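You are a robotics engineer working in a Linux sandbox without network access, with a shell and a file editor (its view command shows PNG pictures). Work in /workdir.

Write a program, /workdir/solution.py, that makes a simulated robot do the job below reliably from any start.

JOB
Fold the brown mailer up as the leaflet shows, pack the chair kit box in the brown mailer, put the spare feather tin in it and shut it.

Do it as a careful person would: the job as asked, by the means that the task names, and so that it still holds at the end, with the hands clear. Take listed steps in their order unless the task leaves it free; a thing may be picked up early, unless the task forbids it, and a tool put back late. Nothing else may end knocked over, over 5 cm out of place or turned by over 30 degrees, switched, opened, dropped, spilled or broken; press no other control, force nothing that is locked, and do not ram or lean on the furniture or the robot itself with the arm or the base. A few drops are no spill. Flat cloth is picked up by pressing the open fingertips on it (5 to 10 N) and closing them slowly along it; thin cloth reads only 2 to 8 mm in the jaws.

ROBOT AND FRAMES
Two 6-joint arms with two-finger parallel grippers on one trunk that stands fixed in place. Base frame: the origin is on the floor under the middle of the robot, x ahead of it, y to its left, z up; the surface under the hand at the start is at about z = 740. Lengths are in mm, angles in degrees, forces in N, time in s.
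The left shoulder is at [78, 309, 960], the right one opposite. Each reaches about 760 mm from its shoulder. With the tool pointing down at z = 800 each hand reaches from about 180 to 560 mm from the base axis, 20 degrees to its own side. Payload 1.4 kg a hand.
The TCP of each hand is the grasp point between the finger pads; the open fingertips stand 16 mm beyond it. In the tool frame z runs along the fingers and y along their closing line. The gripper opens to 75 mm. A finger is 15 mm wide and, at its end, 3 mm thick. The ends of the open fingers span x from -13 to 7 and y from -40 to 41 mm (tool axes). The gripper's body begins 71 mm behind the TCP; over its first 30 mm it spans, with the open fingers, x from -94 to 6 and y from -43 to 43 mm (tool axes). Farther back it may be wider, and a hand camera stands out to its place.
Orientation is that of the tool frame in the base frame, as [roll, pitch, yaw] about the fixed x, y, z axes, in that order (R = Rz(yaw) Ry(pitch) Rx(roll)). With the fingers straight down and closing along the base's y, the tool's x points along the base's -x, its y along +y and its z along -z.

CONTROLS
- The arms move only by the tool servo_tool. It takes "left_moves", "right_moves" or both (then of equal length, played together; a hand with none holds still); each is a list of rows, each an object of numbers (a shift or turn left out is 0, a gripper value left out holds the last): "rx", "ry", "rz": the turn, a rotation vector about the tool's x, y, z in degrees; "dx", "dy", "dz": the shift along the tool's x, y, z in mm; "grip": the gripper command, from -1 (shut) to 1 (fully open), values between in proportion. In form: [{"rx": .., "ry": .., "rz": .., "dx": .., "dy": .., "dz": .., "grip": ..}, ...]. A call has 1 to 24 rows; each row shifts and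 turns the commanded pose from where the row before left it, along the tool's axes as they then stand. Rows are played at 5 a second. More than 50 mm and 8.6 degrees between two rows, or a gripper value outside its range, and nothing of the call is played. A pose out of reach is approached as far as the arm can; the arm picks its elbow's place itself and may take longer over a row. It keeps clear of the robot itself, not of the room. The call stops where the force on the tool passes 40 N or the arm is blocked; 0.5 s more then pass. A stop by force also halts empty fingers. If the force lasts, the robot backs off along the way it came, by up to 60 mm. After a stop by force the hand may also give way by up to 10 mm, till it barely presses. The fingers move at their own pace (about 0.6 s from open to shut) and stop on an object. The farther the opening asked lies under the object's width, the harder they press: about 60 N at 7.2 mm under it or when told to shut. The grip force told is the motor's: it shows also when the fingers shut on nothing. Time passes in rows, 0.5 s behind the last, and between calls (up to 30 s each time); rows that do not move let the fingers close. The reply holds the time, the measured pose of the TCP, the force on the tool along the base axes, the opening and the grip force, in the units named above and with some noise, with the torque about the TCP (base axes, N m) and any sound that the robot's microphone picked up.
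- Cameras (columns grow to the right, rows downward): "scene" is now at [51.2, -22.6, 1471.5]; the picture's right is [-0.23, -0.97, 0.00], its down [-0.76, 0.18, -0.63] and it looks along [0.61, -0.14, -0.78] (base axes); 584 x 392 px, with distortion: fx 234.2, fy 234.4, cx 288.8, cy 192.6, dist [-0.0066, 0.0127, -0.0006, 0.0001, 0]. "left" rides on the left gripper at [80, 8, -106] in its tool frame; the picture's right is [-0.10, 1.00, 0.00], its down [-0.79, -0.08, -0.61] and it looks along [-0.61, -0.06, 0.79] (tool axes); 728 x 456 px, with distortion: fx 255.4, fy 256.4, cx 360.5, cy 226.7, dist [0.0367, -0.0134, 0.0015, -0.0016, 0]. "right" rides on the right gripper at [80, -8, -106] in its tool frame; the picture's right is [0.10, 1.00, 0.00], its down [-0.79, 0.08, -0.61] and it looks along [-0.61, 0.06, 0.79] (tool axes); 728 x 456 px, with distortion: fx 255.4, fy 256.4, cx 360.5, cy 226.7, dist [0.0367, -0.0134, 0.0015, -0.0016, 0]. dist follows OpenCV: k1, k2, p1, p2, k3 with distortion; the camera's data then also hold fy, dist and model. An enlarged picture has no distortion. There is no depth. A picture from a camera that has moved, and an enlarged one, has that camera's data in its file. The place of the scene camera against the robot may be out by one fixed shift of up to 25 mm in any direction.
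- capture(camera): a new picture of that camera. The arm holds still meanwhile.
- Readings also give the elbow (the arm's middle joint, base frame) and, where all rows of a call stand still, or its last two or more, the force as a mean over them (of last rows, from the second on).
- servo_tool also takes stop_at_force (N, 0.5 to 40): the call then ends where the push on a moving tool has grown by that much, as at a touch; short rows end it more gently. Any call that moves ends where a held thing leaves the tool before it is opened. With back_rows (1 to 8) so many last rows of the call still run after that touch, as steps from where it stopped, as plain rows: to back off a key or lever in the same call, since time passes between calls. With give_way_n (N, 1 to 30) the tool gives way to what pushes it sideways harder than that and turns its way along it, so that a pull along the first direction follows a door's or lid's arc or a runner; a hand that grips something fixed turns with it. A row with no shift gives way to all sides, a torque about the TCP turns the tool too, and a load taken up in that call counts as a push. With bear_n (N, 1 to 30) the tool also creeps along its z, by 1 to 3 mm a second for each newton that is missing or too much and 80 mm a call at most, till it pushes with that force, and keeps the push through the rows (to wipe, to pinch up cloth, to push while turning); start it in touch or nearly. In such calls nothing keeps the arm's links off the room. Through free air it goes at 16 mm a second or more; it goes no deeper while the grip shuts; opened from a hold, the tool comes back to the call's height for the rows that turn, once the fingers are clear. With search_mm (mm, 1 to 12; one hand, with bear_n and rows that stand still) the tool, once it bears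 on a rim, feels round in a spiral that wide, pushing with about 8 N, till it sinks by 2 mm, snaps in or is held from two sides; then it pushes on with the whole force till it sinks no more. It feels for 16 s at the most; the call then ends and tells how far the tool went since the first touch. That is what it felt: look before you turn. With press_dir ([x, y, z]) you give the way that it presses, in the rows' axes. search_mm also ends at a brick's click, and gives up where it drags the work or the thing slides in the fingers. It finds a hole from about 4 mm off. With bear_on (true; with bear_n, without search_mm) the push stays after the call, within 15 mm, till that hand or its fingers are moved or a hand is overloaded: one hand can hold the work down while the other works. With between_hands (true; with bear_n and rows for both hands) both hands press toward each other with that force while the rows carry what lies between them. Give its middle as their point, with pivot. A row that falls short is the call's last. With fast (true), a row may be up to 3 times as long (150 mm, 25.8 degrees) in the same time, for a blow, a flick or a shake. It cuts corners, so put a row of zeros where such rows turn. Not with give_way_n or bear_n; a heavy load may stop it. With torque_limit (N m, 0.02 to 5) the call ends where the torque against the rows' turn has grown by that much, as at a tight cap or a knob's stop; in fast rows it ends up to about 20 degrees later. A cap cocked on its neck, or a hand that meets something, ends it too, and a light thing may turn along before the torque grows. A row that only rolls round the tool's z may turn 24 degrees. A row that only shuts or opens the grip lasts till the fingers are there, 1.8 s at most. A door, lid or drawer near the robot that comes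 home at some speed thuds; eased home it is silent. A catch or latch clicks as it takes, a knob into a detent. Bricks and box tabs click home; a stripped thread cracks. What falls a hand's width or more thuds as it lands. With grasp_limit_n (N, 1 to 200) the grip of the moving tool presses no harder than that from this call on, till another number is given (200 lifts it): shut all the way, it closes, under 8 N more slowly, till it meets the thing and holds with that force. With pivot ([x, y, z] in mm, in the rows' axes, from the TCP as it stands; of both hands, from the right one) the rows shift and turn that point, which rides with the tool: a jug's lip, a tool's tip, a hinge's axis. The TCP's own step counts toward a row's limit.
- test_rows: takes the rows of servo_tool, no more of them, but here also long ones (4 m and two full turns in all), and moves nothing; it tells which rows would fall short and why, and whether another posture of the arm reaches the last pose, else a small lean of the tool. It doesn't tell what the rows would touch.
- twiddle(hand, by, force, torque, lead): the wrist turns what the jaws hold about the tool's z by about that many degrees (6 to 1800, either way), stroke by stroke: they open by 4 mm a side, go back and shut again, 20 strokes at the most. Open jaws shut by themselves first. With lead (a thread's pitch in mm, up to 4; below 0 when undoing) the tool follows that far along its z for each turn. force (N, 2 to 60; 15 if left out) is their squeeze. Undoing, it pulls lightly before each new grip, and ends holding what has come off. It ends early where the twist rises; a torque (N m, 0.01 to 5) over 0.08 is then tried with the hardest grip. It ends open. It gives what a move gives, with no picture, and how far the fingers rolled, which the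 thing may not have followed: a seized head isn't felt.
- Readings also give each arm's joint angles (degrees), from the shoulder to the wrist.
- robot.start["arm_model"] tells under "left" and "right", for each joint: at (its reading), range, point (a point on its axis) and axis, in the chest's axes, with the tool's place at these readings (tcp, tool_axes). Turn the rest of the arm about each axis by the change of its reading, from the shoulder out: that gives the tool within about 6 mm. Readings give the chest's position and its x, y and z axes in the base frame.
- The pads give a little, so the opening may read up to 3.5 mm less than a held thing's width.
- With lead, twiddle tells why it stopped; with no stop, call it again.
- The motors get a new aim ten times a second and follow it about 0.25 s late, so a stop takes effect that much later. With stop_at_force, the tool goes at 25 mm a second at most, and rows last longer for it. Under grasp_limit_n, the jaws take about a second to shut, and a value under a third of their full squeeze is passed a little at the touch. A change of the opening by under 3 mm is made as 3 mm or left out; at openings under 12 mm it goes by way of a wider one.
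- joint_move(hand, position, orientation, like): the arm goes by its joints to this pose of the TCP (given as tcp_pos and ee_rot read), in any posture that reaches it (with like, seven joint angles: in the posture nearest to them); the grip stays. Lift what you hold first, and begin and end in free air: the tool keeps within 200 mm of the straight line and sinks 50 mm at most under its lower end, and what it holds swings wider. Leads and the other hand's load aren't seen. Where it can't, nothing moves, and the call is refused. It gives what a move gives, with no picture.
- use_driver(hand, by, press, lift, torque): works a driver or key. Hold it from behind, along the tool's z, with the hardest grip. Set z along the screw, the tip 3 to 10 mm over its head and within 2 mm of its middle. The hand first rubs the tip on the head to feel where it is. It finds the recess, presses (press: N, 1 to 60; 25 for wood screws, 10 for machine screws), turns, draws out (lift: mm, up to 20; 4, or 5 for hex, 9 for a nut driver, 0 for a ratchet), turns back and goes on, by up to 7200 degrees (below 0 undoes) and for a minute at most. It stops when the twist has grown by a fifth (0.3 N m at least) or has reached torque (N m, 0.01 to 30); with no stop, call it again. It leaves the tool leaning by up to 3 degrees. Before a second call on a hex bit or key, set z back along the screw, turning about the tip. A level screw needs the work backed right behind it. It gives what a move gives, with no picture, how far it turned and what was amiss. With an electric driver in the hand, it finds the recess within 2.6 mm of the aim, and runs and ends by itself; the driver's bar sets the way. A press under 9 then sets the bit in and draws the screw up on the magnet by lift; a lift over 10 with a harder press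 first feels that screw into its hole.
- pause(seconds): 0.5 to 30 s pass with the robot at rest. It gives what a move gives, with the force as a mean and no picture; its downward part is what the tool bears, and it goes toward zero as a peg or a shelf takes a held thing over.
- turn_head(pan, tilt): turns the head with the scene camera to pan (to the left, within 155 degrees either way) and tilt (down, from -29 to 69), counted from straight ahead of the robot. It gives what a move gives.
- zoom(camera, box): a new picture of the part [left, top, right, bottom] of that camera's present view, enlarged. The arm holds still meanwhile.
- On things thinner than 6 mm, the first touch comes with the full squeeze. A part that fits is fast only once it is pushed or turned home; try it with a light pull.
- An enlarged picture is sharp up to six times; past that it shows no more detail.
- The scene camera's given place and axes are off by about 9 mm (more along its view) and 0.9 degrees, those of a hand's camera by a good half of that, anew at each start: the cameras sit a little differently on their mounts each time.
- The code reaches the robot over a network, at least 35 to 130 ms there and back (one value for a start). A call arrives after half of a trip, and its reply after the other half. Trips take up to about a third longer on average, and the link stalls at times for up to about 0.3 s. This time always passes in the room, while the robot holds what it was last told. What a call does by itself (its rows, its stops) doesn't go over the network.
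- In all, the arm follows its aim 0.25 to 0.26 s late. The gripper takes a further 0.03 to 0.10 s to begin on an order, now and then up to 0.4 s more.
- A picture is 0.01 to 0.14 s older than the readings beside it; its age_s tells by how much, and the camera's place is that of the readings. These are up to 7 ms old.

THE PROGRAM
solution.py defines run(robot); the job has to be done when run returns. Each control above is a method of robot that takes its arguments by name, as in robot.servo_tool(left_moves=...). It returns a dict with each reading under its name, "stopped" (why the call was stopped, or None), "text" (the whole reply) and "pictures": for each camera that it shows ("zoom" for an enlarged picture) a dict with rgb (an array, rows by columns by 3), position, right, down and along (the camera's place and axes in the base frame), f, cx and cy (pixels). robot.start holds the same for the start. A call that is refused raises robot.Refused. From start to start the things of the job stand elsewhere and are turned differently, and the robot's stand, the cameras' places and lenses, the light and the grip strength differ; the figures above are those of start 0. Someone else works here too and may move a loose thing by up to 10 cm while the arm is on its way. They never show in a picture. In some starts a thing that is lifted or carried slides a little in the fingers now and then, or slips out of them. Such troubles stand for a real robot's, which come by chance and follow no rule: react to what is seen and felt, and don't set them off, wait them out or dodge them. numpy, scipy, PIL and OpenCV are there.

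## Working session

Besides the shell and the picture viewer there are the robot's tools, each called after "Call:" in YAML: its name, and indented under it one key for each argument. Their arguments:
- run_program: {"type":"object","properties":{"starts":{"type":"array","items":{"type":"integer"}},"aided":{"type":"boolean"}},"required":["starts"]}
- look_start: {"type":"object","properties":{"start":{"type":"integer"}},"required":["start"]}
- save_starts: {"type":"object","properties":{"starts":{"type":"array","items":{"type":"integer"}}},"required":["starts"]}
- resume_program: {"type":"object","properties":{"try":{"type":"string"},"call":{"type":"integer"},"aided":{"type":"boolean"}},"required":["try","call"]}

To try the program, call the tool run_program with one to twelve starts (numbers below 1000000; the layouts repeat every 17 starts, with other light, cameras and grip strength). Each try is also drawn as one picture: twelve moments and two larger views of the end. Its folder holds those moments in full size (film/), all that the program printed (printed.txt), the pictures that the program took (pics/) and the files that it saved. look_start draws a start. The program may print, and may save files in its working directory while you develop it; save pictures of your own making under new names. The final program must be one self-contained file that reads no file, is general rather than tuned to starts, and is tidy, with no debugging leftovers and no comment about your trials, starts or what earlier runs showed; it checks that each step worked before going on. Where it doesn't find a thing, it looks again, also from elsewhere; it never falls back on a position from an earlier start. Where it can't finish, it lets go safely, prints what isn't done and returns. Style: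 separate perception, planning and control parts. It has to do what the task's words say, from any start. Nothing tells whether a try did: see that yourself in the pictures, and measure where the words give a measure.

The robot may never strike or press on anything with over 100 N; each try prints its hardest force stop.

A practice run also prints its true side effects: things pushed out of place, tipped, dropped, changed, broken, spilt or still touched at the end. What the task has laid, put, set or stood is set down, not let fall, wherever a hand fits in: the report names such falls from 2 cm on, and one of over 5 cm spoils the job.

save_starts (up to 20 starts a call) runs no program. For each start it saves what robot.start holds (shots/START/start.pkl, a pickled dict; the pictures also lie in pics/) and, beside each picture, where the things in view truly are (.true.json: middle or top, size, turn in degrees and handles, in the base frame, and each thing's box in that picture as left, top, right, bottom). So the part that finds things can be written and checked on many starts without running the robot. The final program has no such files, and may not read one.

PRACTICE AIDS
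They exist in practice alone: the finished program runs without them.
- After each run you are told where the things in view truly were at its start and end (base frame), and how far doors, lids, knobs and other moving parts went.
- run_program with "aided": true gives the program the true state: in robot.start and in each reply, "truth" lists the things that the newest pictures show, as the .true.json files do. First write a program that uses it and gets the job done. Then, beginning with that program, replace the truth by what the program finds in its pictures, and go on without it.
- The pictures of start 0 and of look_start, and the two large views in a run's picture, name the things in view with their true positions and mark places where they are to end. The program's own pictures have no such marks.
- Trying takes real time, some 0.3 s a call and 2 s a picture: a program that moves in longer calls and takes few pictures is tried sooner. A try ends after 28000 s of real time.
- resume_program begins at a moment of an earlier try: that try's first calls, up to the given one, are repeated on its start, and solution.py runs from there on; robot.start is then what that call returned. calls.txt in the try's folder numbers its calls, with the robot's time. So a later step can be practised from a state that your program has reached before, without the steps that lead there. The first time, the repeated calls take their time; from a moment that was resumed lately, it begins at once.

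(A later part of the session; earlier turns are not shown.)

```bash
cd /workdir; cat src/e_job.py; cat src/z_dev.py
```

```text
# ======================================================================================
# The job
# ======================================================================================

# A step's done is asked strictly while it has tries left, and leniently after that. Its outcomes are the hinge
# angles that it may leave behind when it is broken off.
Step = namedtuple('Step', 'title action done tries outcomes', defaults=((),))
RAISED_BACK = {'back': 88, ('back ear', 1): -25, ('back ear', -1): -25}
SHUT = {'lid': 91, 'tuck': 88, ('wing', 1): 90, ('wing', -1): 90}


def half_rolled(s):
    return {(part, s): 52 for part in SIDE_PARTS}


class Job:
    def __init__(self, robot):
        self.rig = Rig(robot)
        self.eyes = Eyes(robot, self.rig)
        self.hands, self.laid, self.clicks_before, self.tries = None, set(), {}, Counter()

    def angle(self, name):
        return self.eyes.angles.get(name, 0)

    def is_shut(self, lenient=False):
        return self.angle('back') + self.angle('lid') > 172 - 4 * lenient

    def is_packed(self, name, lenient):
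        packed = self.eyes.packed
        return name in packed and (lenient or name in self.laid and abs(packed[name][1] - slot_for(name, packed)[1]) < 4)

    def has_clicked(self, s):
        return self.rig.clicks > self.clicks_before.get(s, np.inf)

    def steps(self):
        def hinge(title, action, name, angle, tries, overtaken=self.is_shut):
            outcomes = [{name: share * angle} for share in (0.35, 0.7, 1.15)] + [RAISED_BACK] * (name == 'back')
            return Step(title, action, lambda lenient: self.angle(name) >= angle - 10 * lenient or overtaken(), tries, outcomes)
        steps = [Step(f'calibrate the {hand} hand', lambda hand=hand: self.hands.calibrate(hand),
                      lambda lenient, hand=hand: self.rig.calibrations[hand].fitted, 3) for hand in SIDE]
        steps += [hinge('fold the front wall up', self.fold_front_wall, 'front', 58, 20, lambda: self.angle('back') > 20),
                  hinge('fold the back wall up', self.fold_back_wall, 'back', 78, 5, lambda: self.angle(('front ear', -1)) > 40)]
        for side in ('right', 'left'):
            s = SIDE[side]
            steps += [hinge(f'fold the {side} {ear} in', partial(self.fold_ear, (ear, s)), (ear, s), 72, 5) for ear in ('front ear', 'back ear')]
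            steps += [Step(f'lock the {side} wall', partial(self.fold_side, s),
                           lambda lenient, s=s: is_locked(self.eyes.angles, s) and (lenient or self.has_clicked(s)),
                           5, [locked_side(s), half_rolled(s)])]
        steps += [hinge('crease the tuck flap', self.fold_tuck, 'tuck', 52, 4)]
        steps += [Step(f'pack the {name}', partial(self.pack, name), partial(self.is_packed, name), 5) for name in ('kit', 'tin')]
        steps += [hinge(f'fold the {side} wing in', partial(self.fold_wing, s), ('wing', s), 90, 4) for side, s in SIDE.items()]
        return steps + [Step('shut the lid', self.shut_lid, self.is_shut, 4, [{'lid': 20}, {'lid': 55}, SHUT])]

    def todo(self):
        return [step for step in self.steps() if not step.done(self.tries[step.title] >= step.tries)]

    def attempt(self, step):
        self.tries[step.title] += 1
        try:
            step.action()
        except Trouble as trouble:
            print(f'Trouble in the step "{step.title}": {trouble}')
            self.hands.recover(step.outcomes)

    def work(self):
        """Always takes on the first step that is not, or no longer, done."""
        while (todo := self.todo()) and self.tries[todo[0].title] < todo[0].tries:
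            self.attempt(todo[0])

    def survey(self):
        for hand in SIDE:
            self.rig.stow(hand)
        for pan, tilt in ((0, 60), (-8, 55), (8, 64), (-25, 55), (20, 50)):
            with suppress(Trouble):
                self.eyes.survey(pan, tilt)
                self.hands = Hands(self.rig, self.eyes)
                return
        raise Trouble('the mailer, the leaflet, the kit box and the tin were not all found')

    # ------------------------------------------------------------ the walls

    def fold_front_wall(self):
        stance = self.hands.place_blank()
        before = self.angle('front')
        bend = self.crack_front_wall(stance) if before < 10 else self.roll_front_wall(stance)
        self.eyes.look({'front': 22}, [{'front': 0.55 * bend}, {'front': before}])

    def crack_front_wall(self, stance):
        hand, stand = stance.hand, crack_stand(stance)
        self.hands.approach(hand, shifted(stand, 40 * Z))
        for lean, seconds in ((22, 0.5), (LEAN, 3)):
            self.hands.move(hand, touch_down(stand), 7)
            self.rig.grip(hand, WALL + np.repeat([1.8, -1.4, -4.6], 2), grasp_limit_n=28)
            keys = crack_keys(stance, self.rig.grip(hand, [0] * 2, grasp_limit_n=10), lean)
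            self.hands.move(hand, keys, 8, 3, pinching=True)
            self.rig.pause(seconds)
            self.rig.grip(hand, [stand.width] * 2)
            self.hands.move(hand, [shifted(stand, 8 * Z)])
        self.hands.move(hand, [shifted(stand, 70 * Z)], 25)
        return LEAN + 4

    def roll_front_wall(self, stance):
        hand, (stand, stroke) = stance.hand, fold_keys(stance, self.angle('front'))
        self.hands.approach(hand, shifted(stand, 70 * Z))
        self.hands.move(hand, touch_down(stand) + stroke, 8, 4.5, pinching=True, grasp_limit_n=10)
        self.rig.pause(4)
        free = opened(stroke[-1], 75)
        self.hands.move(hand, [stroke[-1], free._replace(force=-6 * Z), shifted(free, 3 * Z), shifted(free, 55 * Z),
                               shifted(opened(stand, 75), 85 * Z)], 18, pinching=True)
        return stroke[-1].card['front']

    def press_on(self, key):
        self.hands.go_to('left', shifted(key, 45 * Z))
        self.hands.move('left', touch_down(key), 9)

    def lift_off(self, key):
        self.hands.move('left', [shifted(key, -3 * Z), shifted(key, 5 * Z), shifted(key, 85 * Z)], 16)

    def lever_under_lid(self):
        """The left hand tilts the blank by its front wall, so that the right one can get under the lid and raise it."""
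        hands, entry = self.hands, rod_entry()
        hands.approach('right', entry[0])
        hands.move_hold([LIFT_CLAMP.key, LIFTED], 14, 4)
        hands.move('right', entry, 15)
        hands.move_hold([shifted(LIFT_CLAMP.key, vec(-3, 0, 3))], 12, 4)
        hands.let_go()
        self.eyes.look({'back': 10, 'front': 15}, [{'back': 4}], 20, hidden=True)
        self.press_on(BASE_HOLD)
        hands.move('right', [rod_key(*row) for row in ROD[:5]] + [rod_at(91)], 16)
        self.rig.pause(4)
        hands.move('right', [rod_at(angle) for angle in (80, 65, 50, 30)], 20)
        self.lift_off(BASE_HOLD)
        self.eyes.look({'back': 12, 'front': 10}, [{'back': 44}, {'back': 0}], 30)
        if self.angle('back') < 20:
            raise Trouble('the finger missed the lid')

    def fold_back_wall(self):
        hands = self.hands
        hands.prepare(STAGES['back'])
        if self.angle('back') < 25:
            self.lever_under_lid()
        else:
            hands.let_go()
            behind = rod_at(max(self.angle('back') - 15, 20))
            hands.approach('right', drawn_back(behind, 90))
            hands.move('right', [behind], 15)
        self.press_on(FLAP_HOLD)
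        hands.move('right', [rod_key(*row) for row in ROD if row[0] > self.angle('back')], 14)
        hands.move('right', overbend_keys(), 8)
        self.rig.pause(7)
        hands.move('right', overbend_keys(((160, 66, 0), (140, 85, 0))) + [rod_at(angle) for angle in (120, 108, 95, 80, 72)]
                   + [drawn_back(rod_at(72), 90)], 22)
        self.lift_off(FLAP_HOLD)
        self.eyes.angles.update(RAISED_BACK)
        hands.park('left', 'right')
        self.eyes.look({}, [{'front': 60}, {'front': 30}, {'back': 55}], 20, spring=18)

    def fold_ear(self, name):
        hands, hand = self.hands, STAGES[name].hand
        hands.prepare(STAGES[name])
        stroke = ear_keys(name, self.eyes.angles)
        hands.approach(hand, drawn_back(stroke[0], 30))
        hands.move(hand, stroke, 10)
        self.rig.pause(5)
        back = [eased(key) for key in ear_keys(name, {**self.eyes.angles, name: 50})[-2:0:-1]]
        hands.move(hand, back + [drawn_back(back[-1], 70)], 15)
        self.eyes.angles[name] = 86
        hands.park(hand)
        self.eyes.look({name: 25}, [{}, {name: 45}, {name: 0}])

    def set_back_wall_upright(self):
        keys = upright_keys(self.angle('back'))
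        self.hands.approach('right', drawn_back(keys[0], 30))
        self.hands.move('right', keys, 6)
        self.rig.pause(1)
        behind = upright_keys(96)[0]
        self.hands.move('right', [behind, drawn_back(behind, 45)])
        self.eyes.look({}, [{'back': 92}, {}])

    def roll_side_flap(self, s):
        hands, stage, entry = self.hands, STAGES['inner', s], flap_entry(s)
        if s < 0 and self.angle('back') < 87:
            self.set_back_wall_upright()
        hands.approach(stage.hand, entry[0])
        hands.move_hold([flap_lift(stage.clamp, s)], 5, 1)
        hands.move(stage.hand, entry, 9)
        hands.move_hold([stage.clamp.key, pinned(stage.clamp.key)], 4)
        self.eyes.look({('outer', s): 8})
        self.clicks_before[s] = self.rig.clicks
        hands.move(stage.hand, roll_keys(s), 9, pinching=True, grasp_limit_n=15)

    def fold_side(self, s):
        hands, hand, (reach, _, off, clear) = self.hands, STAGES['inner', s].hand, lock_keys(s)
        hands.prepare(STAGES['inner', s])
        if is_locked(self.eyes.angles, s):
            hands.approach(hand, shifted(opened(reach[0], 45), 60 * Z))
            reach[0] = opened(reach[0], 45)
        else:
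            self.roll_side_flap(s)
        for roll in (22, 28, 16):
            hands.move(hand, reach, 4, pinching=True, grasp_limit_n=60)
            self.rig.grip(hand, [0] * 3, pinching=True, grasp_limit_n=22)
            hands.move(hand, lock_keys(s, roll)[1], 8, 2, pinching=True)
            hands.move(hand, [off], 12, 4, pinching=True)
            if self.has_clicked(s):
                break
            reach = reach[-3:]
        hands.move(hand, [clear])
        hands.park(hand)
        self.eyes.look({('wing', s): 20, **dict.fromkeys(half_rolled(s), 12)}, [locked_side(s), half_rolled(s), {}])
        if is_locked(self.eyes.angles, s):
            self.eyes.angles.update(locked_side(s))

    # ------------------------------------------------------------ the goods and the lid

    def fold_tuck(self):
        hands = self.hands
        hands.prepare(STAGES['tuck'])
        astride = opened(tuck_key(self.eyes.angles), 40)
        hands.approach('left', drawn_back(astride, 60))
        hands.move('left', [astride], 15)
        if self.rig.grip('left', [0] * 5, grasp_limit_n=30) < 1:
            raise Trouble('the fingers missed the tuck flap')
        hands.move('left', [key for key in tuck_keys() if key.card['tuck'] > self.angle('tuck')])
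        self.rig.pause(4)
        back = tuck_keys(((-52, 110), (-35, 80)))
        hands.move('left', back)
        self.rig.grip('left', [45] * 3)
        hands.move('left', [drawn_back(opened(back[-1], 45), 70)], 20)
        self.eyes.look({'lid': 15, 'tuck': 22}, [{'lid': -24, 'tuck': 72}])

    def pack(self, name):
        hands, eyes = self.hands, self.eyes
        self.laid.discard(name)
        hands.prepare(STAGES['pack'], name)
        hands.stand_clear()
        ways = packing_ways(slot_for(name, eyes.packed), name in eyes.packed)
        try:
            hands.transfer(name, [(apply(on_table(eyes.spot), way), eyes.spot[2] - 90) for way in ways])
            self.laid.add(name)
        except NoWay:
            if name not in eyes.packed:
                hands.set_aside(name)

    def fold_wing(self, s):
        hands, name = self.hands, ('wing', s)
        hand = STAGES[name].hand
        hands.prepare(STAGES[name])
        stroke = wing_keys(s, self.eyes.angles)
        hands.approach(hand, shifted(stroke[0], s * 38 * Y))
        hands.move(hand, stroke, 10)
        self.rig.pause(4)
        back = [eased(key) for key in wing_keys(s, {**self.eyes.angles, name: 70})[-2:0:-1]]
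        hands.move(hand, back + [shifted(drawn_back(back[-1], 60), s * 20 * Y)], 15)
        self.eyes.look({name: 6, 'lid': 12, 'tuck': 10}, [{name: 101}, {name: 55}, {}])

    def shut_lid(self):
        hands = self.hands
        hands.prepare(STAGES['lid'])
        stroke = shut_keys(self.eyes.angles)
        hands.approach('left', shifted(stroke[0], 35 * Z))
        hands.move('left', stroke, 7, 4, pinching=True, grasp_limit_n=15)
        self.rig.pause(4)
        hands.move('left', [shifted(stroke[-1], 5 * Z), shifted(stroke[-1], 70 * Z)], 10)
        self.eyes.angles.update(SHUT)
        hands.park('left')
        self.eyes.look({'lid': 15}, [{}, {'lid': 55}, {'lid': 20}])


def run(robot):
    job = Job(robot)
    try:
        job.survey()
        job.work()
    except (Trouble, robot.Refused) as trouble:
        print('Giving up:', trouble)
    if job.hands:
        with suppress(Trouble, robot.Refused):
            job.hands.let_go()
            job.hands.park(*SIDE)
    todo = job.todo()
    print('Not done: ' + '; '.join(step.title for step in todo) if todo else 'The mailer is folded, packed and shut.')


# ---------------------------------------------------------------- DEV TAIL
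import pickle, time, glob, os, traceback
np.set_printoptions(precision=1, suppress=True, linewidth=190)
DEV = dict(n=0, truth=None, G=None, states={}, log=[], t0=time.time())
def pname(n):
    w=n.replace('brown mailer','').split();s={'left':1,'right':-1}.get(w[0]);r=' '.join(w[1:] if s else w)
    r={'front wall':'front','back wall':'back','tuck flap':'tuck','outer wall':'outer','wall top':'top','inner wall':'inner','lid wing':'wing'}.get(r,r)
    return (r,s) if s else r
def short(n): return n[:2] if isinstance(n,str) else 'rl'[n[1]>0]+''.join(w[0] for w in n[0].split())
def tidy(s): return re.sub(r'\[ ','[',re.sub(r'\.(?=[ \]])','',re.sub(' +',' ',s)))
LOG=open('dev.txt','w')
def say(*a):
    LOG.write(tidy(' '.join(map(str,a)))+'\n');LOG.flush()
class Spy:
    def __init__(s,robot): s.r=robot;s.start=robot.start;s.Refused=robot.Refused
    def __getattr__(s,name):
        def call(**k):
            DEV['n']+=1;r=getattr(s.r,name)(**k)
            if r.get('truth'):
                DEV['truth']=r['truth']
                for t in r['truth']:
                    if 'brown' not in t['name'] and 'centre' in t:
                        c=vec(*t['centre']);o=DEV.setdefault(t['name'],c)
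                        if norm(c-o)>1.6 and not DEV.get('carrying'): say('   MOVED',DEV['n'],t['name'],o,c-o);DEV[t['name']]=c
            if 'time_s' in r: DEV['time']=r['time_s']
            if name=='joint_move': say('   anchor',DEV['n'],k['hand'],vec(*r[k['hand']+'_tcp_pos'])-k['position'],r['stopped'])
            if name=='servo_tool':
                for l in r['text'].split('\n'):
                    if re.search('stopped|heard|out of reach|refused',l): say('   >>',DEV['n'],l[:170])
            return r
        return call
def truth_spot(name='brown mailer'):
    t=[t for t in DEV['truth'] or [] if t['name']==name]
    if not t: return None
    s=vec(*t[0]['centre'][:2],t[0]['yaw']+90*(name=='brown mailer'))
    if DEV['G'] is None: return s
    return vec(*chain(DEV['G'],on_table(s))[0][:2],wrap(s[2]+rvec(DEV['G'][1])[2]))
def truth_angles(): return {pname(t['name']):t['now'] for t in DEV['truth'] or [] if 'now' in t}
def report(eyes):
    T=truth_angles();s=truth_spot();o=[]
    for n in PANELS:
        b=eyes.angles.get(n,0)
        if abs(b)>2 or abs(T.get(n,0))>2: o.append('%s%.0f'%(short(n),b)+('(%.0f)'%T[n] if n in T and abs(T[n]-b)>2.5 else '?'*(bool(T) and n not in T)))
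    return '%s%s %s'%(eyes.spot.round(),'' if s is None else ' e%s'%(eyes.spot-s),' '.join(o))
_track=track_mailer
def track_mailer(*a):
    t=_track(*a);DEV['fits'].append('%.2f:%.0f'%(t.fit,t.score))
    v=a[0].view;pickle.dump(dict(n=DEV['n'],picture=v.picture if DEV.get('last')!=DEV['n'] else None,pose=v.pose,arms=DEV['arms'] if DEV.get('last')!=DEV['n'] else None,args=a[1:],got=tuple(t),ts=truth_spot(),ta=truth_angles()),LOOKS);LOOKS.flush();DEV['last']=DEV['n']
    return t
LOOKS=open('looks.pkl','wb')
DEV['fits']=[]
_look=Eyes.look
def look(s,*a,**k):
    DEV['fits']=[];DEV['arms']=[tuple(np.float32(x) for x in a) for a in s.rig.in_sight()]
    try: _look(s,*a,**k)
    finally: say('  look',DEV['n'],'/'.join(DEV['fits']),report(s))
Eyes.look=look
_survey=Eyes.survey
def survey(s,*a):
    try: _survey(s,*a)
    except Trouble as e: say('survey',a,e);raise
    t=truth_spot()
    if t is not None: DEV['G']=chain(on_table(s.spot),inverse(on_table(t)))
    say('survey',s.spot,'leaflet',s.room.leaflet,'table',s.room.table,s.room.goods)
Eyes.survey=survey
_shift=Eyes.shift_world
def shift_world(s,d):
    _shift(s,d)
    if DEV['G'] is not None: DEV['G']=chain((d,np.eye(3)),DEV['G'])
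Eyes.shift_world=shift_world
_good=spot_good
def spot_good(view,name,*a,**k):
    s,f=_good(view,name,*a,**k);t=truth_spot({'kit':'chair kit box','tin':'spare feather tin'}[name])
    say('   good',DEV['n'],name,s.round(),'%.2f'%f,'' if t is None else 'e%s'%vec(*(s-t)[:2],wrap(s[2]-t[2],180)*(name=='kit')));return s,f
_fit=fit_calibration
def fit_calibration(h,S):
    c,m=_fit(h,S);say('  cal',h,len(S),'misfit',m,'offsets',c.values[0],'base',c.values[4]);return c,m
_sight=Eyes.sighting
def sighting(s,h):
    try: return _sight(s,h)
    except Trouble as e: say('   sighting',DEV['n'],e);raise
Eyes.sighting=sighting
_play=Rig.play
def play(s,hand,aims,*a,**k):
    try: _play(s,hand,aims,*a,**k)
    finally:
        if DEV.get('eyes') is not None and DEV['eyes'].spot is not None:
            P=inverse(on_table(DEV['eyes'].spot));c=s.calibrations[hand];a=chain(P,c.posture(solve(hand,s.pose(hand)))[:2]);b=chain(P,c.posture(solve(hand,s.aims[hand][:2]))[:2])
            fr=[f for f in traceback.extract_stack() if f.name not in('play','move','grip','move_hold','travel','go','go_to')][-1]
            say('     .',DEV['n'],fr.name,hand[0],len(aims),'tip',(a[0]+a[1]@TIP).round(),'lead',(b[0]+b[1]@TIP-a[0]-a[1]@TIP).round(),'%.1f'%norm(rvec(a[1].T@b[1])),'F',(P[1]@s.reading[hand+'_force']).round(),'w',s.width(hand))
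Rig.play=play
for _n in ('take','carry','set_aside'):
    def _wrap(f,n):
        def g(s,*a): say('  ',n,DEV['n'],*[tuple(x) if isinstance(x,tuple) else x for x in a]);return f(s,*a)
        return g
    setattr(Hands,_n,_wrap(getattr(Hands,_n),_n))
_transfer=Hands.transfer
def transfer(s,*a):
    DEV['carrying']=True
    try: _transfer(s,*a)
    finally: DEV['carrying']=False
Hands.transfer=transfer
def plain(job,index):
    e,h=job.eyes,job.hands
    return dict(index=index,cal={k:c.values if c.fitted else None for k,c in job.rig.calibrations.items()},aims={k:tuple(a) for k,a in job.rig.aims.items()},
      reading={k:v for k,v in job.rig.reading.items() if k not in('pictures','truth')},mounts=e.mounts,fix=e.fix,wide=(e.wide.picture,e.wide.pose),spot=e.spot,angles=dict(e.angles),
      room=(e.room.table,e.room.leaflet,dict(e.room.goods)),hold=h.hold and (tuple(h.hold.clamp),)+tuple(h.hold[1:]),packed=dict(e.packed),laid=set(job.laid),clicks=(job.rig.clicks,dict(job.clicks_before)),G=DEV['G'])
def restore(robot,S):
    job=Job.__new__(Job);real=robot.start;robot.start=dict(S['reading'],pictures={h:S['wide'][0] for h in SIDE});job.__init__(robot);e=job.eyes
    for k,v in S['cal'].items():
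        if v is not None: job.rig.calibrations[k]=Calibration(k,v)
    job.rig.aims={k:Aim(*a) for k,a in S['aims'].items()};e.mounts,e.fix,e.spot,e.angles=S['mounts'],S['fix'],S['spot'],S['angles']
    e.wide=View(*S['wide']).balance(TABLE_MIDDLE);e.room=Room(*S['room'][:2]);e.room.goods=S['room'][2];job.hands=Hands(job.rig,e)
    job.hands.hold=S['hold'] and Hold(Clamp(*S['hold'][0]),*S['hold'][1:]);e.packed=S['packed'];job.laid=S.get('laid',set());DEV['G']=S['G'];job.rig.clicks,job.clicks_before=S.get('clicks',(0,{s:-1 for s in (1,-1) if is_locked(e.angles,s)}));return job
def run(robot):
    robot=Spy(robot);index=0
    if CFG.get('resume'):
        name,call=CFG['resume'];S=pickle.load(open(glob.glob('/workdir/runs/%s*/states.pkl'%name)[0],'rb'))[call];DEV['n']=call;job=restore(robot,S);index=S['index']
    else:
        job=Job(robot);job.survey()
    DEV['eyes']=job.eyes;titles=[st.title for st in job.steps()];fails=0
    def save(i): DEV['states'][DEV['n']]=plain(job,i);pickle.dump(DEV['states'],open('states.pkl','wb'))
    def attempt(st):
        i=titles.index(st.title);save(i)
        if i>=CFG.get('until',99): raise SystemExit('until')
        def action():
            nonlocal fails
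            say('STEP',i,st.title,'call',DEV['n'],'t=%s'%DEV.get('time'),'real %.0f'%(time.time()-DEV['t0']),job.eyes.packed or '');print(i,end=' ')
            try: st.action()
            except Trouble as e:
                say('TROUBLE',DEV['n'],e,[f.name for f in traceback.extract_tb(e.__traceback__)][2:]);fails+=1
                if fails>CFG.get('fails',99): raise SystemExit('trouble %s'%e)
                raise
        Job.attempt(job,st._replace(action=action))
    job.attempt=attempt
    try:
        if CFG.get('test'): return CFG['test'](job)
        job.work();save(99);print('TODO' if job.todo() else 'DONE',[st.title for st in job.todo()[:1]])
    except (Trouble,SystemExit) as e: print('GAVE UP',e);say('GAVE UP',e)
    except Exception as e: say(traceback.format_exc()[-900:]);raise
    say('END',DEV['n'],DEV.get('time'),'real %.0f'%(time.time()-DEV['t0']),report(job.eyes))
```

```bash
cd /workdir; cat src/c_plan.py
```

```text
# ======================================================================================
# Planning: where the work fits, and the ways through free air
# ======================================================================================

AMPLE = 10
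SIGHTINGS = 12
NEAR_BODY = 270
RADII = {'kit': norm(KIT_SIZE[:2]) / 2, 'tin': TIN_SIZE[0] / 2}
SPOT_SEARCH = mesh(range(-70, 71, 14), range(-270, 141, 22), range(-21, 29, 7)), mesh(range(-9, 10, 3), range(-15, 16, 5), range(-4, 5, 2))
PARKED = {hand: solve(hand, (vec(215, 520 * s, 1000), tool(55 * s, 0))) for hand, s in SIDE.items()}


class Room:
    """The table and the things on and around it that the hands and the mailer must keep off."""

    def __init__(self, table, leaflet):
        self.table, self.leaflet, self.goods = table, leaflet, {}

    def gap(self, points, goods=()):
        """Distance from the leaflet with its stand, the wall behind the table, the clutter to its right, and these goods."""
        x, y, z = np.moveaxis(apply(inverse(on_table(self.leaflet)), points), -1, 0)
        beyond = np.stack([z * sind(30) - x * cosd(30), x - 215, np.abs(y) - 212, z - 260], -1)
        gaps = [norm(np.maximum(beyond, 0)) + np.minimum(beyond.max(-1), 0), self.table[0] + TABLE_SIZE[0] - points[..., 0],
                np.maximum(points[..., 1] - self.table[1] + 70, z - 15)]
        return np.min(gaps + [self.good_gap(name, points) for name in goods], 0)

    def good_gap(self, name, points):
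        half = SIZES[name] / 2
        return box_gap(apply(inverse(on_table(self.goods[name])), points) - Z * half[2], half)

    def inside(self, points):
        """How far points lie inside the table's edges."""
        return -box_gap(points[..., :2] - self.table - TABLE_SIZE / 2, TABLE_SIZE / 2)


def joint_aim(calibration, key, place=WORLD):
    """The joint readings at a key, and the aim beyond them at which the soft arm gives the key's force."""
    p, R = chain(place, key[:2])
    contact = TIP + Y * key.finger * (key.width / 2 + 1)
    q = calibration.joints_for((p - R @ contact, R))
    return q, pressing(calibration.hand, q, contact, turn(place[1], key.force))


def least(checks, count, floor=-12):
    """The least of several margins for each of count cases; hopeless cases are not examined further."""
    margin = np.full(count, float(AMPLE))
    for check in checks[::3] + checks[1::3] + checks[2::3]:
        alive = np.flatnonzero(margin > floor)
        if len(alive):
            margin[alive] = np.minimum(margin[alive], check(alive))
    return margin


class Planner:
    """Judges places and ways by their margin: the least of the gaps (mm) and of the joints' reserves (degrees)."""

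    def __init__(self, calibrations, room):
        self.calibrations, self.room, self.best_spots, self.parked = calibrations, room, {}, set()

    def key_margin(self, hand, key, shape, spots, goods=(), beside=None):
        """The margin of one key with the mailer at each spot, while the other hand is at the key beside."""
        place, calibration = on_table(spots), self.calibrations[hand]
        q, aim = joint_aim(calibration, key, place)
        points, radii = arm_shape(hand, calibration.posture(q), key.width)
        arm = points[:, -ARM_BALLS:]
        card = card_gap(stacked(panel_poses({**shape, **key.card})), apply(inverse(place), arm).reshape(-1, 3))
        margins = [joint_margin(q), joint_margin(aim) + 2, trunk_gap(hand, aim, key.width) - 4,
                   (self.room.gap(points, goods) - radii).min(-1) - 12,
                   (np.minimum(card.reshape(len(spots), -1), arm[..., 2] - TABLE_Z) - radii[-ARM_BALLS:]).min(-1) + 2]
        if key.force[2] < -7 and key.p[2] < 10:
            margins.append(self.room.inside(chain(place, key[:2])[0]) - 6)
        if beside:
            other = self.calibrations[OTHER[hand]]
            others, sizes = arm_shape(OTHER[hand], other.posture(joint_aim(other, beside, place)[0]), beside.width)
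            margins += [(norm(a[:, -ARM_BALLS:, None] - b[:, None, ::2]) - radii[-ARM_BALLS:, None] - sizes[::2]).min((1, 2)) - 15
                        for a, b in ((points, others), (others, points))]
        return np.min(margins, 0)

    def card_margin(self, shape, spots, goods=()):
        place = on_table(spots)
        return np.minimum(self.room.gap(apply(place, card_points(shape)), goods).min(-1) - 8, self.room.inside(place[0]) - 25)

    def margin(self, stage, spots, goods=()):
        spots = np.atleast_2d(spots)
        work = [(OTHER[stage.hand], key, None) for key in stage.holds]
        work += [(stage.hand, key, stage.holds[-1] if stage.holds and i % 3 == 1 else None) for i, key in enumerate(stage.keys)]
        return least([lambda i: self.card_margin(stage.shape, spots[i], goods)]
                     + [lambda i, job=job: self.key_margin(*job[:2], stage.shape, spots[i], goods, job[2]) for job in work], len(spots))

    def best_spot(self, stage):
        if id(stage) not in self.best_spots:
            best = stage.best
            for offsets in SPOT_SEARCH if self.margin(stage, best)[0] < AMPLE - 2 else ():
                spots = best + offsets
                best = spots[np.argmax(self.margin(stage, spots) - apart(spots, stage.best) / 45)]
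            self.best_spots[id(stage)] = best
        return self.best_spots[id(stage)]

    def will_do(self, stage, now, best, lenience):
        """Whether the mailer is nearly as well off where it is as at the best spot."""
        here, there = self.margin(stage, [now, best], self.parked & set(self.room.goods))
        return apart(now, stage.best) < apart(best, stage.best) + 28 + 6 * lenience and here > min(there, 8) - 3 - 2 * lenience

    def in_the_way(self, margin):
        """The goods that spoil a margin, which is given as a function of the goods that count."""
        return [name for name in self.room.goods if margin([name])[0] < min(margin([])[0], -4 if name in self.parked else 3)]

    def parking_places(self, name):
        """Free places for a good beside all that the left hand sweeps through in the stages."""
        calibration, radius = self.calibrations['left'], RADII[name]
        q = np.array([joint_aim(calibration, key, on_table(self.best_spot(stage)))[0]
                      for stage in STAGES.values() if stage.hand == 'left' for key in stage.keys])
        swept, radii = arm_shape('left', calibration.posture(q), 0)
        points = mesh(np.arange(NEAR_BODY - 35 + radius, 500, 20), range(200, 400, 20), [TABLE_Z])
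        beside = np.maximum(norm(swept[..., :2] - points[:, None, None, :2]) - radius, 0)
        gap = (np.hypot(beside, np.maximum(swept[..., 2] - TABLE_Z - SIZES[name][2], 0)) - radii).min((1, 2))
        others = self.room.gap(points + 10 * Z, [other for other in self.room.goods if other != name])
        points = points[(gap > 17) & (others > radius + 25) & (self.room.inside(points) > 40)]
        if not len(points):
            raise Trouble(f'there is no free place for the {name}')
        return points[np.argsort(np.abs(points[:, 0] - NEAR_BODY - 45))[:16]]

    def drag(self, shape, start, end):
        """The hand and the key that can best slide the flat blank between two spots."""
        return max(product(SIDE, DRAG_KEYS), key=lambda way: self.leg_margin(way[0], [way[1]], shape, start, end)[0])

    def front_wall_place(self, now):
        """A stance for the front wall, and where the flat blank has to be dragged for it."""
        for spots in (now[None], now + mesh(range(-140, 141, 14), range(-140, 141, 20), [0])):
            best = -np.inf, None, None, None
            for stance in STANCES if len(spots) == 1 else [s for s in STANCES if abs(s.v) > 50]:
                margin = self.margin(front_wall_stage(stance), spots)
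                merit = margin - apart(spots, now) / 40 - abs(stance.tilt) / 8
                if merit.max() > best[0]:
                    best = merit.max(), stance, spots[merit.argmax()], margin[merit.argmax()]
            if best[3] > 4:
                break
        return best[1:3]

    def leg_margin(self, hand, keys, shape, starts, ends, goods=()):
        """The margin of moving the mailer straight between spots with a hand at these keys."""
        starts, ends = np.broadcast_arrays(np.atleast_2d(starts), ends)
        allowance = np.maximum(6 - self.card_margin(shape, starts, goods), 0)
        checks = []
        for t in np.linspace(0, 1, 7):
            spots = starts + (ends - starts) * t
            checks.append(lambda i, spots=spots, t=t: self.card_margin(shape, spots[i], goods) + allowance[i] * (1 - t) + 2)
            checks += [lambda i, spots=spots, key=key: self.key_margin(hand, key, shape, spots[i], goods) for key in keys]
        return least(checks, len(starts), -4)

    def carries(self, clamps, shape, start, goal):
        """One or two legs (clamp, end spot) that take the mailer to the goal; the clamps come in order of preference."""
        def rate(starts, ends):
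            margins = np.array([np.minimum(self.leg_margin(c.hand, [c.key, clamp_entry(c, shape)[0]], shape, starts, ends), 5)
                                - i / 20 for i, c in enumerate(clamps)])
            return margins.max(0), margins.argmax(0)
        (margin,), (choice,) = rate(start, goal)
        if margin > 1:
            return [(clamps[choice], goal)]
        vias = (start + goal) / 2 + mesh(range(-60, 61, 30), range(-100, 101, 40), np.array([-0.5, -0.25, 0, 0.25, 0.5]) * (goal - start)[2])
        (first, a), (second, b) = rate(start, vias), rate(vias, goal)
        i = np.argmax(np.minimum(first, second) - (apart(vias, start) + apart(vias, goal)) / 200)
        if max(margin, min(first[i], second[i])) < -3:
            raise Trouble('no way was found to move the mailer')
        return [(clamps[a[i]], vias[i]), (clamps[b[i]], goal)] if min(first[i], second[i]) > margin else [(clamps[choice], goal)]

    def viewpoints(self, hand, mount, spot, random):
        """Widely differing joint angles from which a hand's camera sees the flat blank, in an order with short ways."""
        n = 8000
        R = rot(Z, random.uniform(-180, 180, n)) @ rot(Y, 180 - random.uniform(0, 68, n)) @ rot(Z, random.uniform(-180, 180, n))
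        along = turn(R, mount[1][:, 2])
        target = apply(on_table(spot + (WORK_SPOT - spot) * [0.5, 0.5, 0]), random.uniform([-10, -90, 0], [120, 90, 0], (n, 3)))
        p = target - along * random.uniform(230, 390, (n, 1)) - R @ mount[0]
        q = self.calibrations[hand].joints_for((p, R))
        q = q[(along[:, 2] < -0.6) & (joint_margin(q) > 10) & (q[:, 2] < 150) & (p[:, 0] > 240) & (p[:, 2] < 1000)]
        points, radii = arm_shape(hand, self.calibrations[hand].posture(q), 75)
        clear = (np.minimum(self.room.gap(points) - 60, points[..., 2] - TABLE_Z - 85) - radii).min(-1)
        q = q[(clear > 0) & (trunk_gap(hand, q, 75) > 20) & ((points[..., 1] * SIDE[hand] - radii).min(-1) > -420)]
        if len(q) < 2 * SIGHTINGS:
            raise Trouble(f'the {hand} hand cannot look at the blank')
        chosen = [PARKED[hand]]
        for _ in range(SIGHTINGS + 6):
            chosen.append(q[norm((q[:, None] - chosen) * [1.5, 1.5, 1.5, 1, 1, 0.6]).min(1).argmax()])
        for i in range(1, SIGHTINGS):
            chosen[i:SIGHTINGS + 1] = sorted(chosen[i:SIGHTINGS + 1], key=lambda q: np.abs(q - chosen[i - 1]).max())
        return chosen[1:]


class Space:
    """Free air as it is at one moment for one hand, between the room, the mailer and the other arm."""

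    def __init__(self, planner, hand, spot, angles, other_arm, goods):
        self.hand, self.calibration, self.room, self.goods = hand, planner.calibrations[hand], planner.room, goods
        self.doubt = 0 if self.calibration.fitted else 35
        self.to_mailer, self.card, rim = inverse(on_table(spot)), stacked(panel_poses(angles)), card_points(angles)
        self.extent = rim.min(0) - 70, rim.max(0) + 70
        points, radii = other_arm
        self.other_hand, self.other_balls = cKDTree(points[radii == 0]), (points[radii > 0], radii[radii > 0])

    def clearance(self, q, width):
        points, radii = arm_shape(self.hand, self.calibration.posture(q), width, True)
        local = apply(self.to_mailer, points)
        gaps = np.minimum(self.room.gap(points) - 10, local[..., 2])
        near = ((local > self.extent[0]) & (local < self.extent[1])).all(-1)
        gaps[near] = np.minimum(gaps[near], card_gap(self.card, local[near]))
        for name in self.goods:
            gaps = np.minimum(gaps, self.room.good_gap(name, points))
        some = (radii > 0) | (np.arange(len(radii)) % 4 == 0)
        other = np.minimum(self.other_hand.query(points[:, some], distance_upper_bound=110)[0],
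                           (norm(points[:, some, None] - self.other_balls[0]) - self.other_balls[1]).min(-1))
        return np.min([(gaps - radii).min(-1) - self.doubt, (other - radii[some]).min(-1) - 18, trunk_gap(self.hand, q, width) + 4], 0)

    def route(self, start, goal, width, random, need=16):
        """Joint angles to pass, in straight lines, from start to goal."""
        ends = np.array([start, goal])
        at_ends = self.clearance(ends, width)

        def free(a, b):
            samples = random.permutation(np.linspace(a, b, int(np.abs(a - b).max() / 2.5) + 3)[1:-1])
            for q in np.split(samples, [4, 14]):
                needs = np.minimum((at_ends - 2 + 0.3 * np.abs(q[:, None] - ends).max(-1)).min(-1), need)
                if len(q) and (self.clearance(q, width) < needs).any():
                    return False
            return True
        if free(start, goal):
            return [goal]
        p, R = forward(self.hand, ends)[:2]
        vias = [q for lift in (60 * Z, -70 * R[:, :, 2], 140 * Z) for q in solve(self.hand, (p + lift, R))]
        vias += [start + (goal - start) * random.random() + random.normal(size=6) * (5 + i / 14) for i in range(600)]
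        reached = [], []
        for via in vias:
            via = np.clip(via, JOINT_RANGE[:, 0] + 3, JOINT_RANGE[:, 1] - 3)
            if self.clearance(via[None], width)[0] < need:
                continue
            links = [free(end, via) for end in ends]
            if all(links):
                return [via, goal]
            for side in np.flatnonzero(links):
                reached[side].append(via)
                for partner in sorted(reached[1 - side], key=lambda q: norm(q - via))[:5]:
                    if free(via, partner):
                        return ([partner, via] if side else [via, partner]) + [goal]
        raise Trouble(f'no free way was found for the {self.hand} hand')

    def carry(self, name, start, yaw, opening, rise, ends):
        """The keys (in the world) that come down by rise, grasp a good and take it, low, along the best of these ends.

        An end is a list of points for the good and its azimuth at them, or None where any will do.
        Near the robot's body the hand may lean away from it.
        """
        options, turns = [], range(0, 360, 180 if name == 'kit' else 30)
        for points, final in ends:
            low = np.linspace(start + 30 * Z, points[0], 8)
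            low[1:-1, 0] = np.maximum(low[1:-1, 0], NEAR_BODY + np.interp(low[1:-1, 1], [100, 200], [-55, 35]))
            way, shares = [start, *low, *points[1:]], np.r_[0, np.linspace(0, 1, 8), np.ones(len(points) - 1)]
            for tilt, turned, lean in product((15, 0, 28), turns, (0, 7) if start[0] < NEAR_BODY + 50 else (0,)):
                azimuth = turned + (yaw if name == 'kit' else final or 0)
                for spin in (0, 40, -40) if final is None else wrap(final - azimuth) + np.array([0, 360, -360]):
                    keys = [grasp_key(point, azimuth + spin * t, tilt, lean * (1 - t)) for point, t in zip(way, shares)]
                    cost = abs(spin) / 60 + norm(np.diff(way, axis=0)).sum() / 150 + (tilt > 20) * 2 + lean / 2
                    options.append(([shifted(keys[0], rise)] + keys, cost))
        poses = [np.array([[key[i] for key in keys] for keys, cost in options]) for i in (0, 1)]
        q = self.calibration.joints_for((poses[0] - poses[1] @ TIP, poses[1]))
        costs = np.array([cost for keys, cost in options]) + norm(np.maximum(16 - joint_margin(q), 0))
        best = np.inf, None
        for i in np.argsort(costs)[:120]:
            if costs[i] < best[0] and min(*joint_margin(q[i]), *trunk_gap('left', q[i, :2], opening), *trunk_gap('left', q[i], RELEASE)) > 3:
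                gaps = np.r_[self.clearance(q[i, :2], opening), self.clearance(q[i, 2:], RELEASE)] + 10 * (poses[0][i, :, 2] < TABLE_Z + 20)
                gaps = np.r_[gaps, self.clearance((q[i, 2:-2] + q[i, 3:-1]) / 2, RELEASE)]
                if gaps.min() > 2:
                    best = min(best, (costs[i] + norm(np.maximum(16 - gaps, 0)), i))
        if best[1] is None:
            raise NoWay(f'no way was found to carry the {name}')
        return options[best[1]][0]
```

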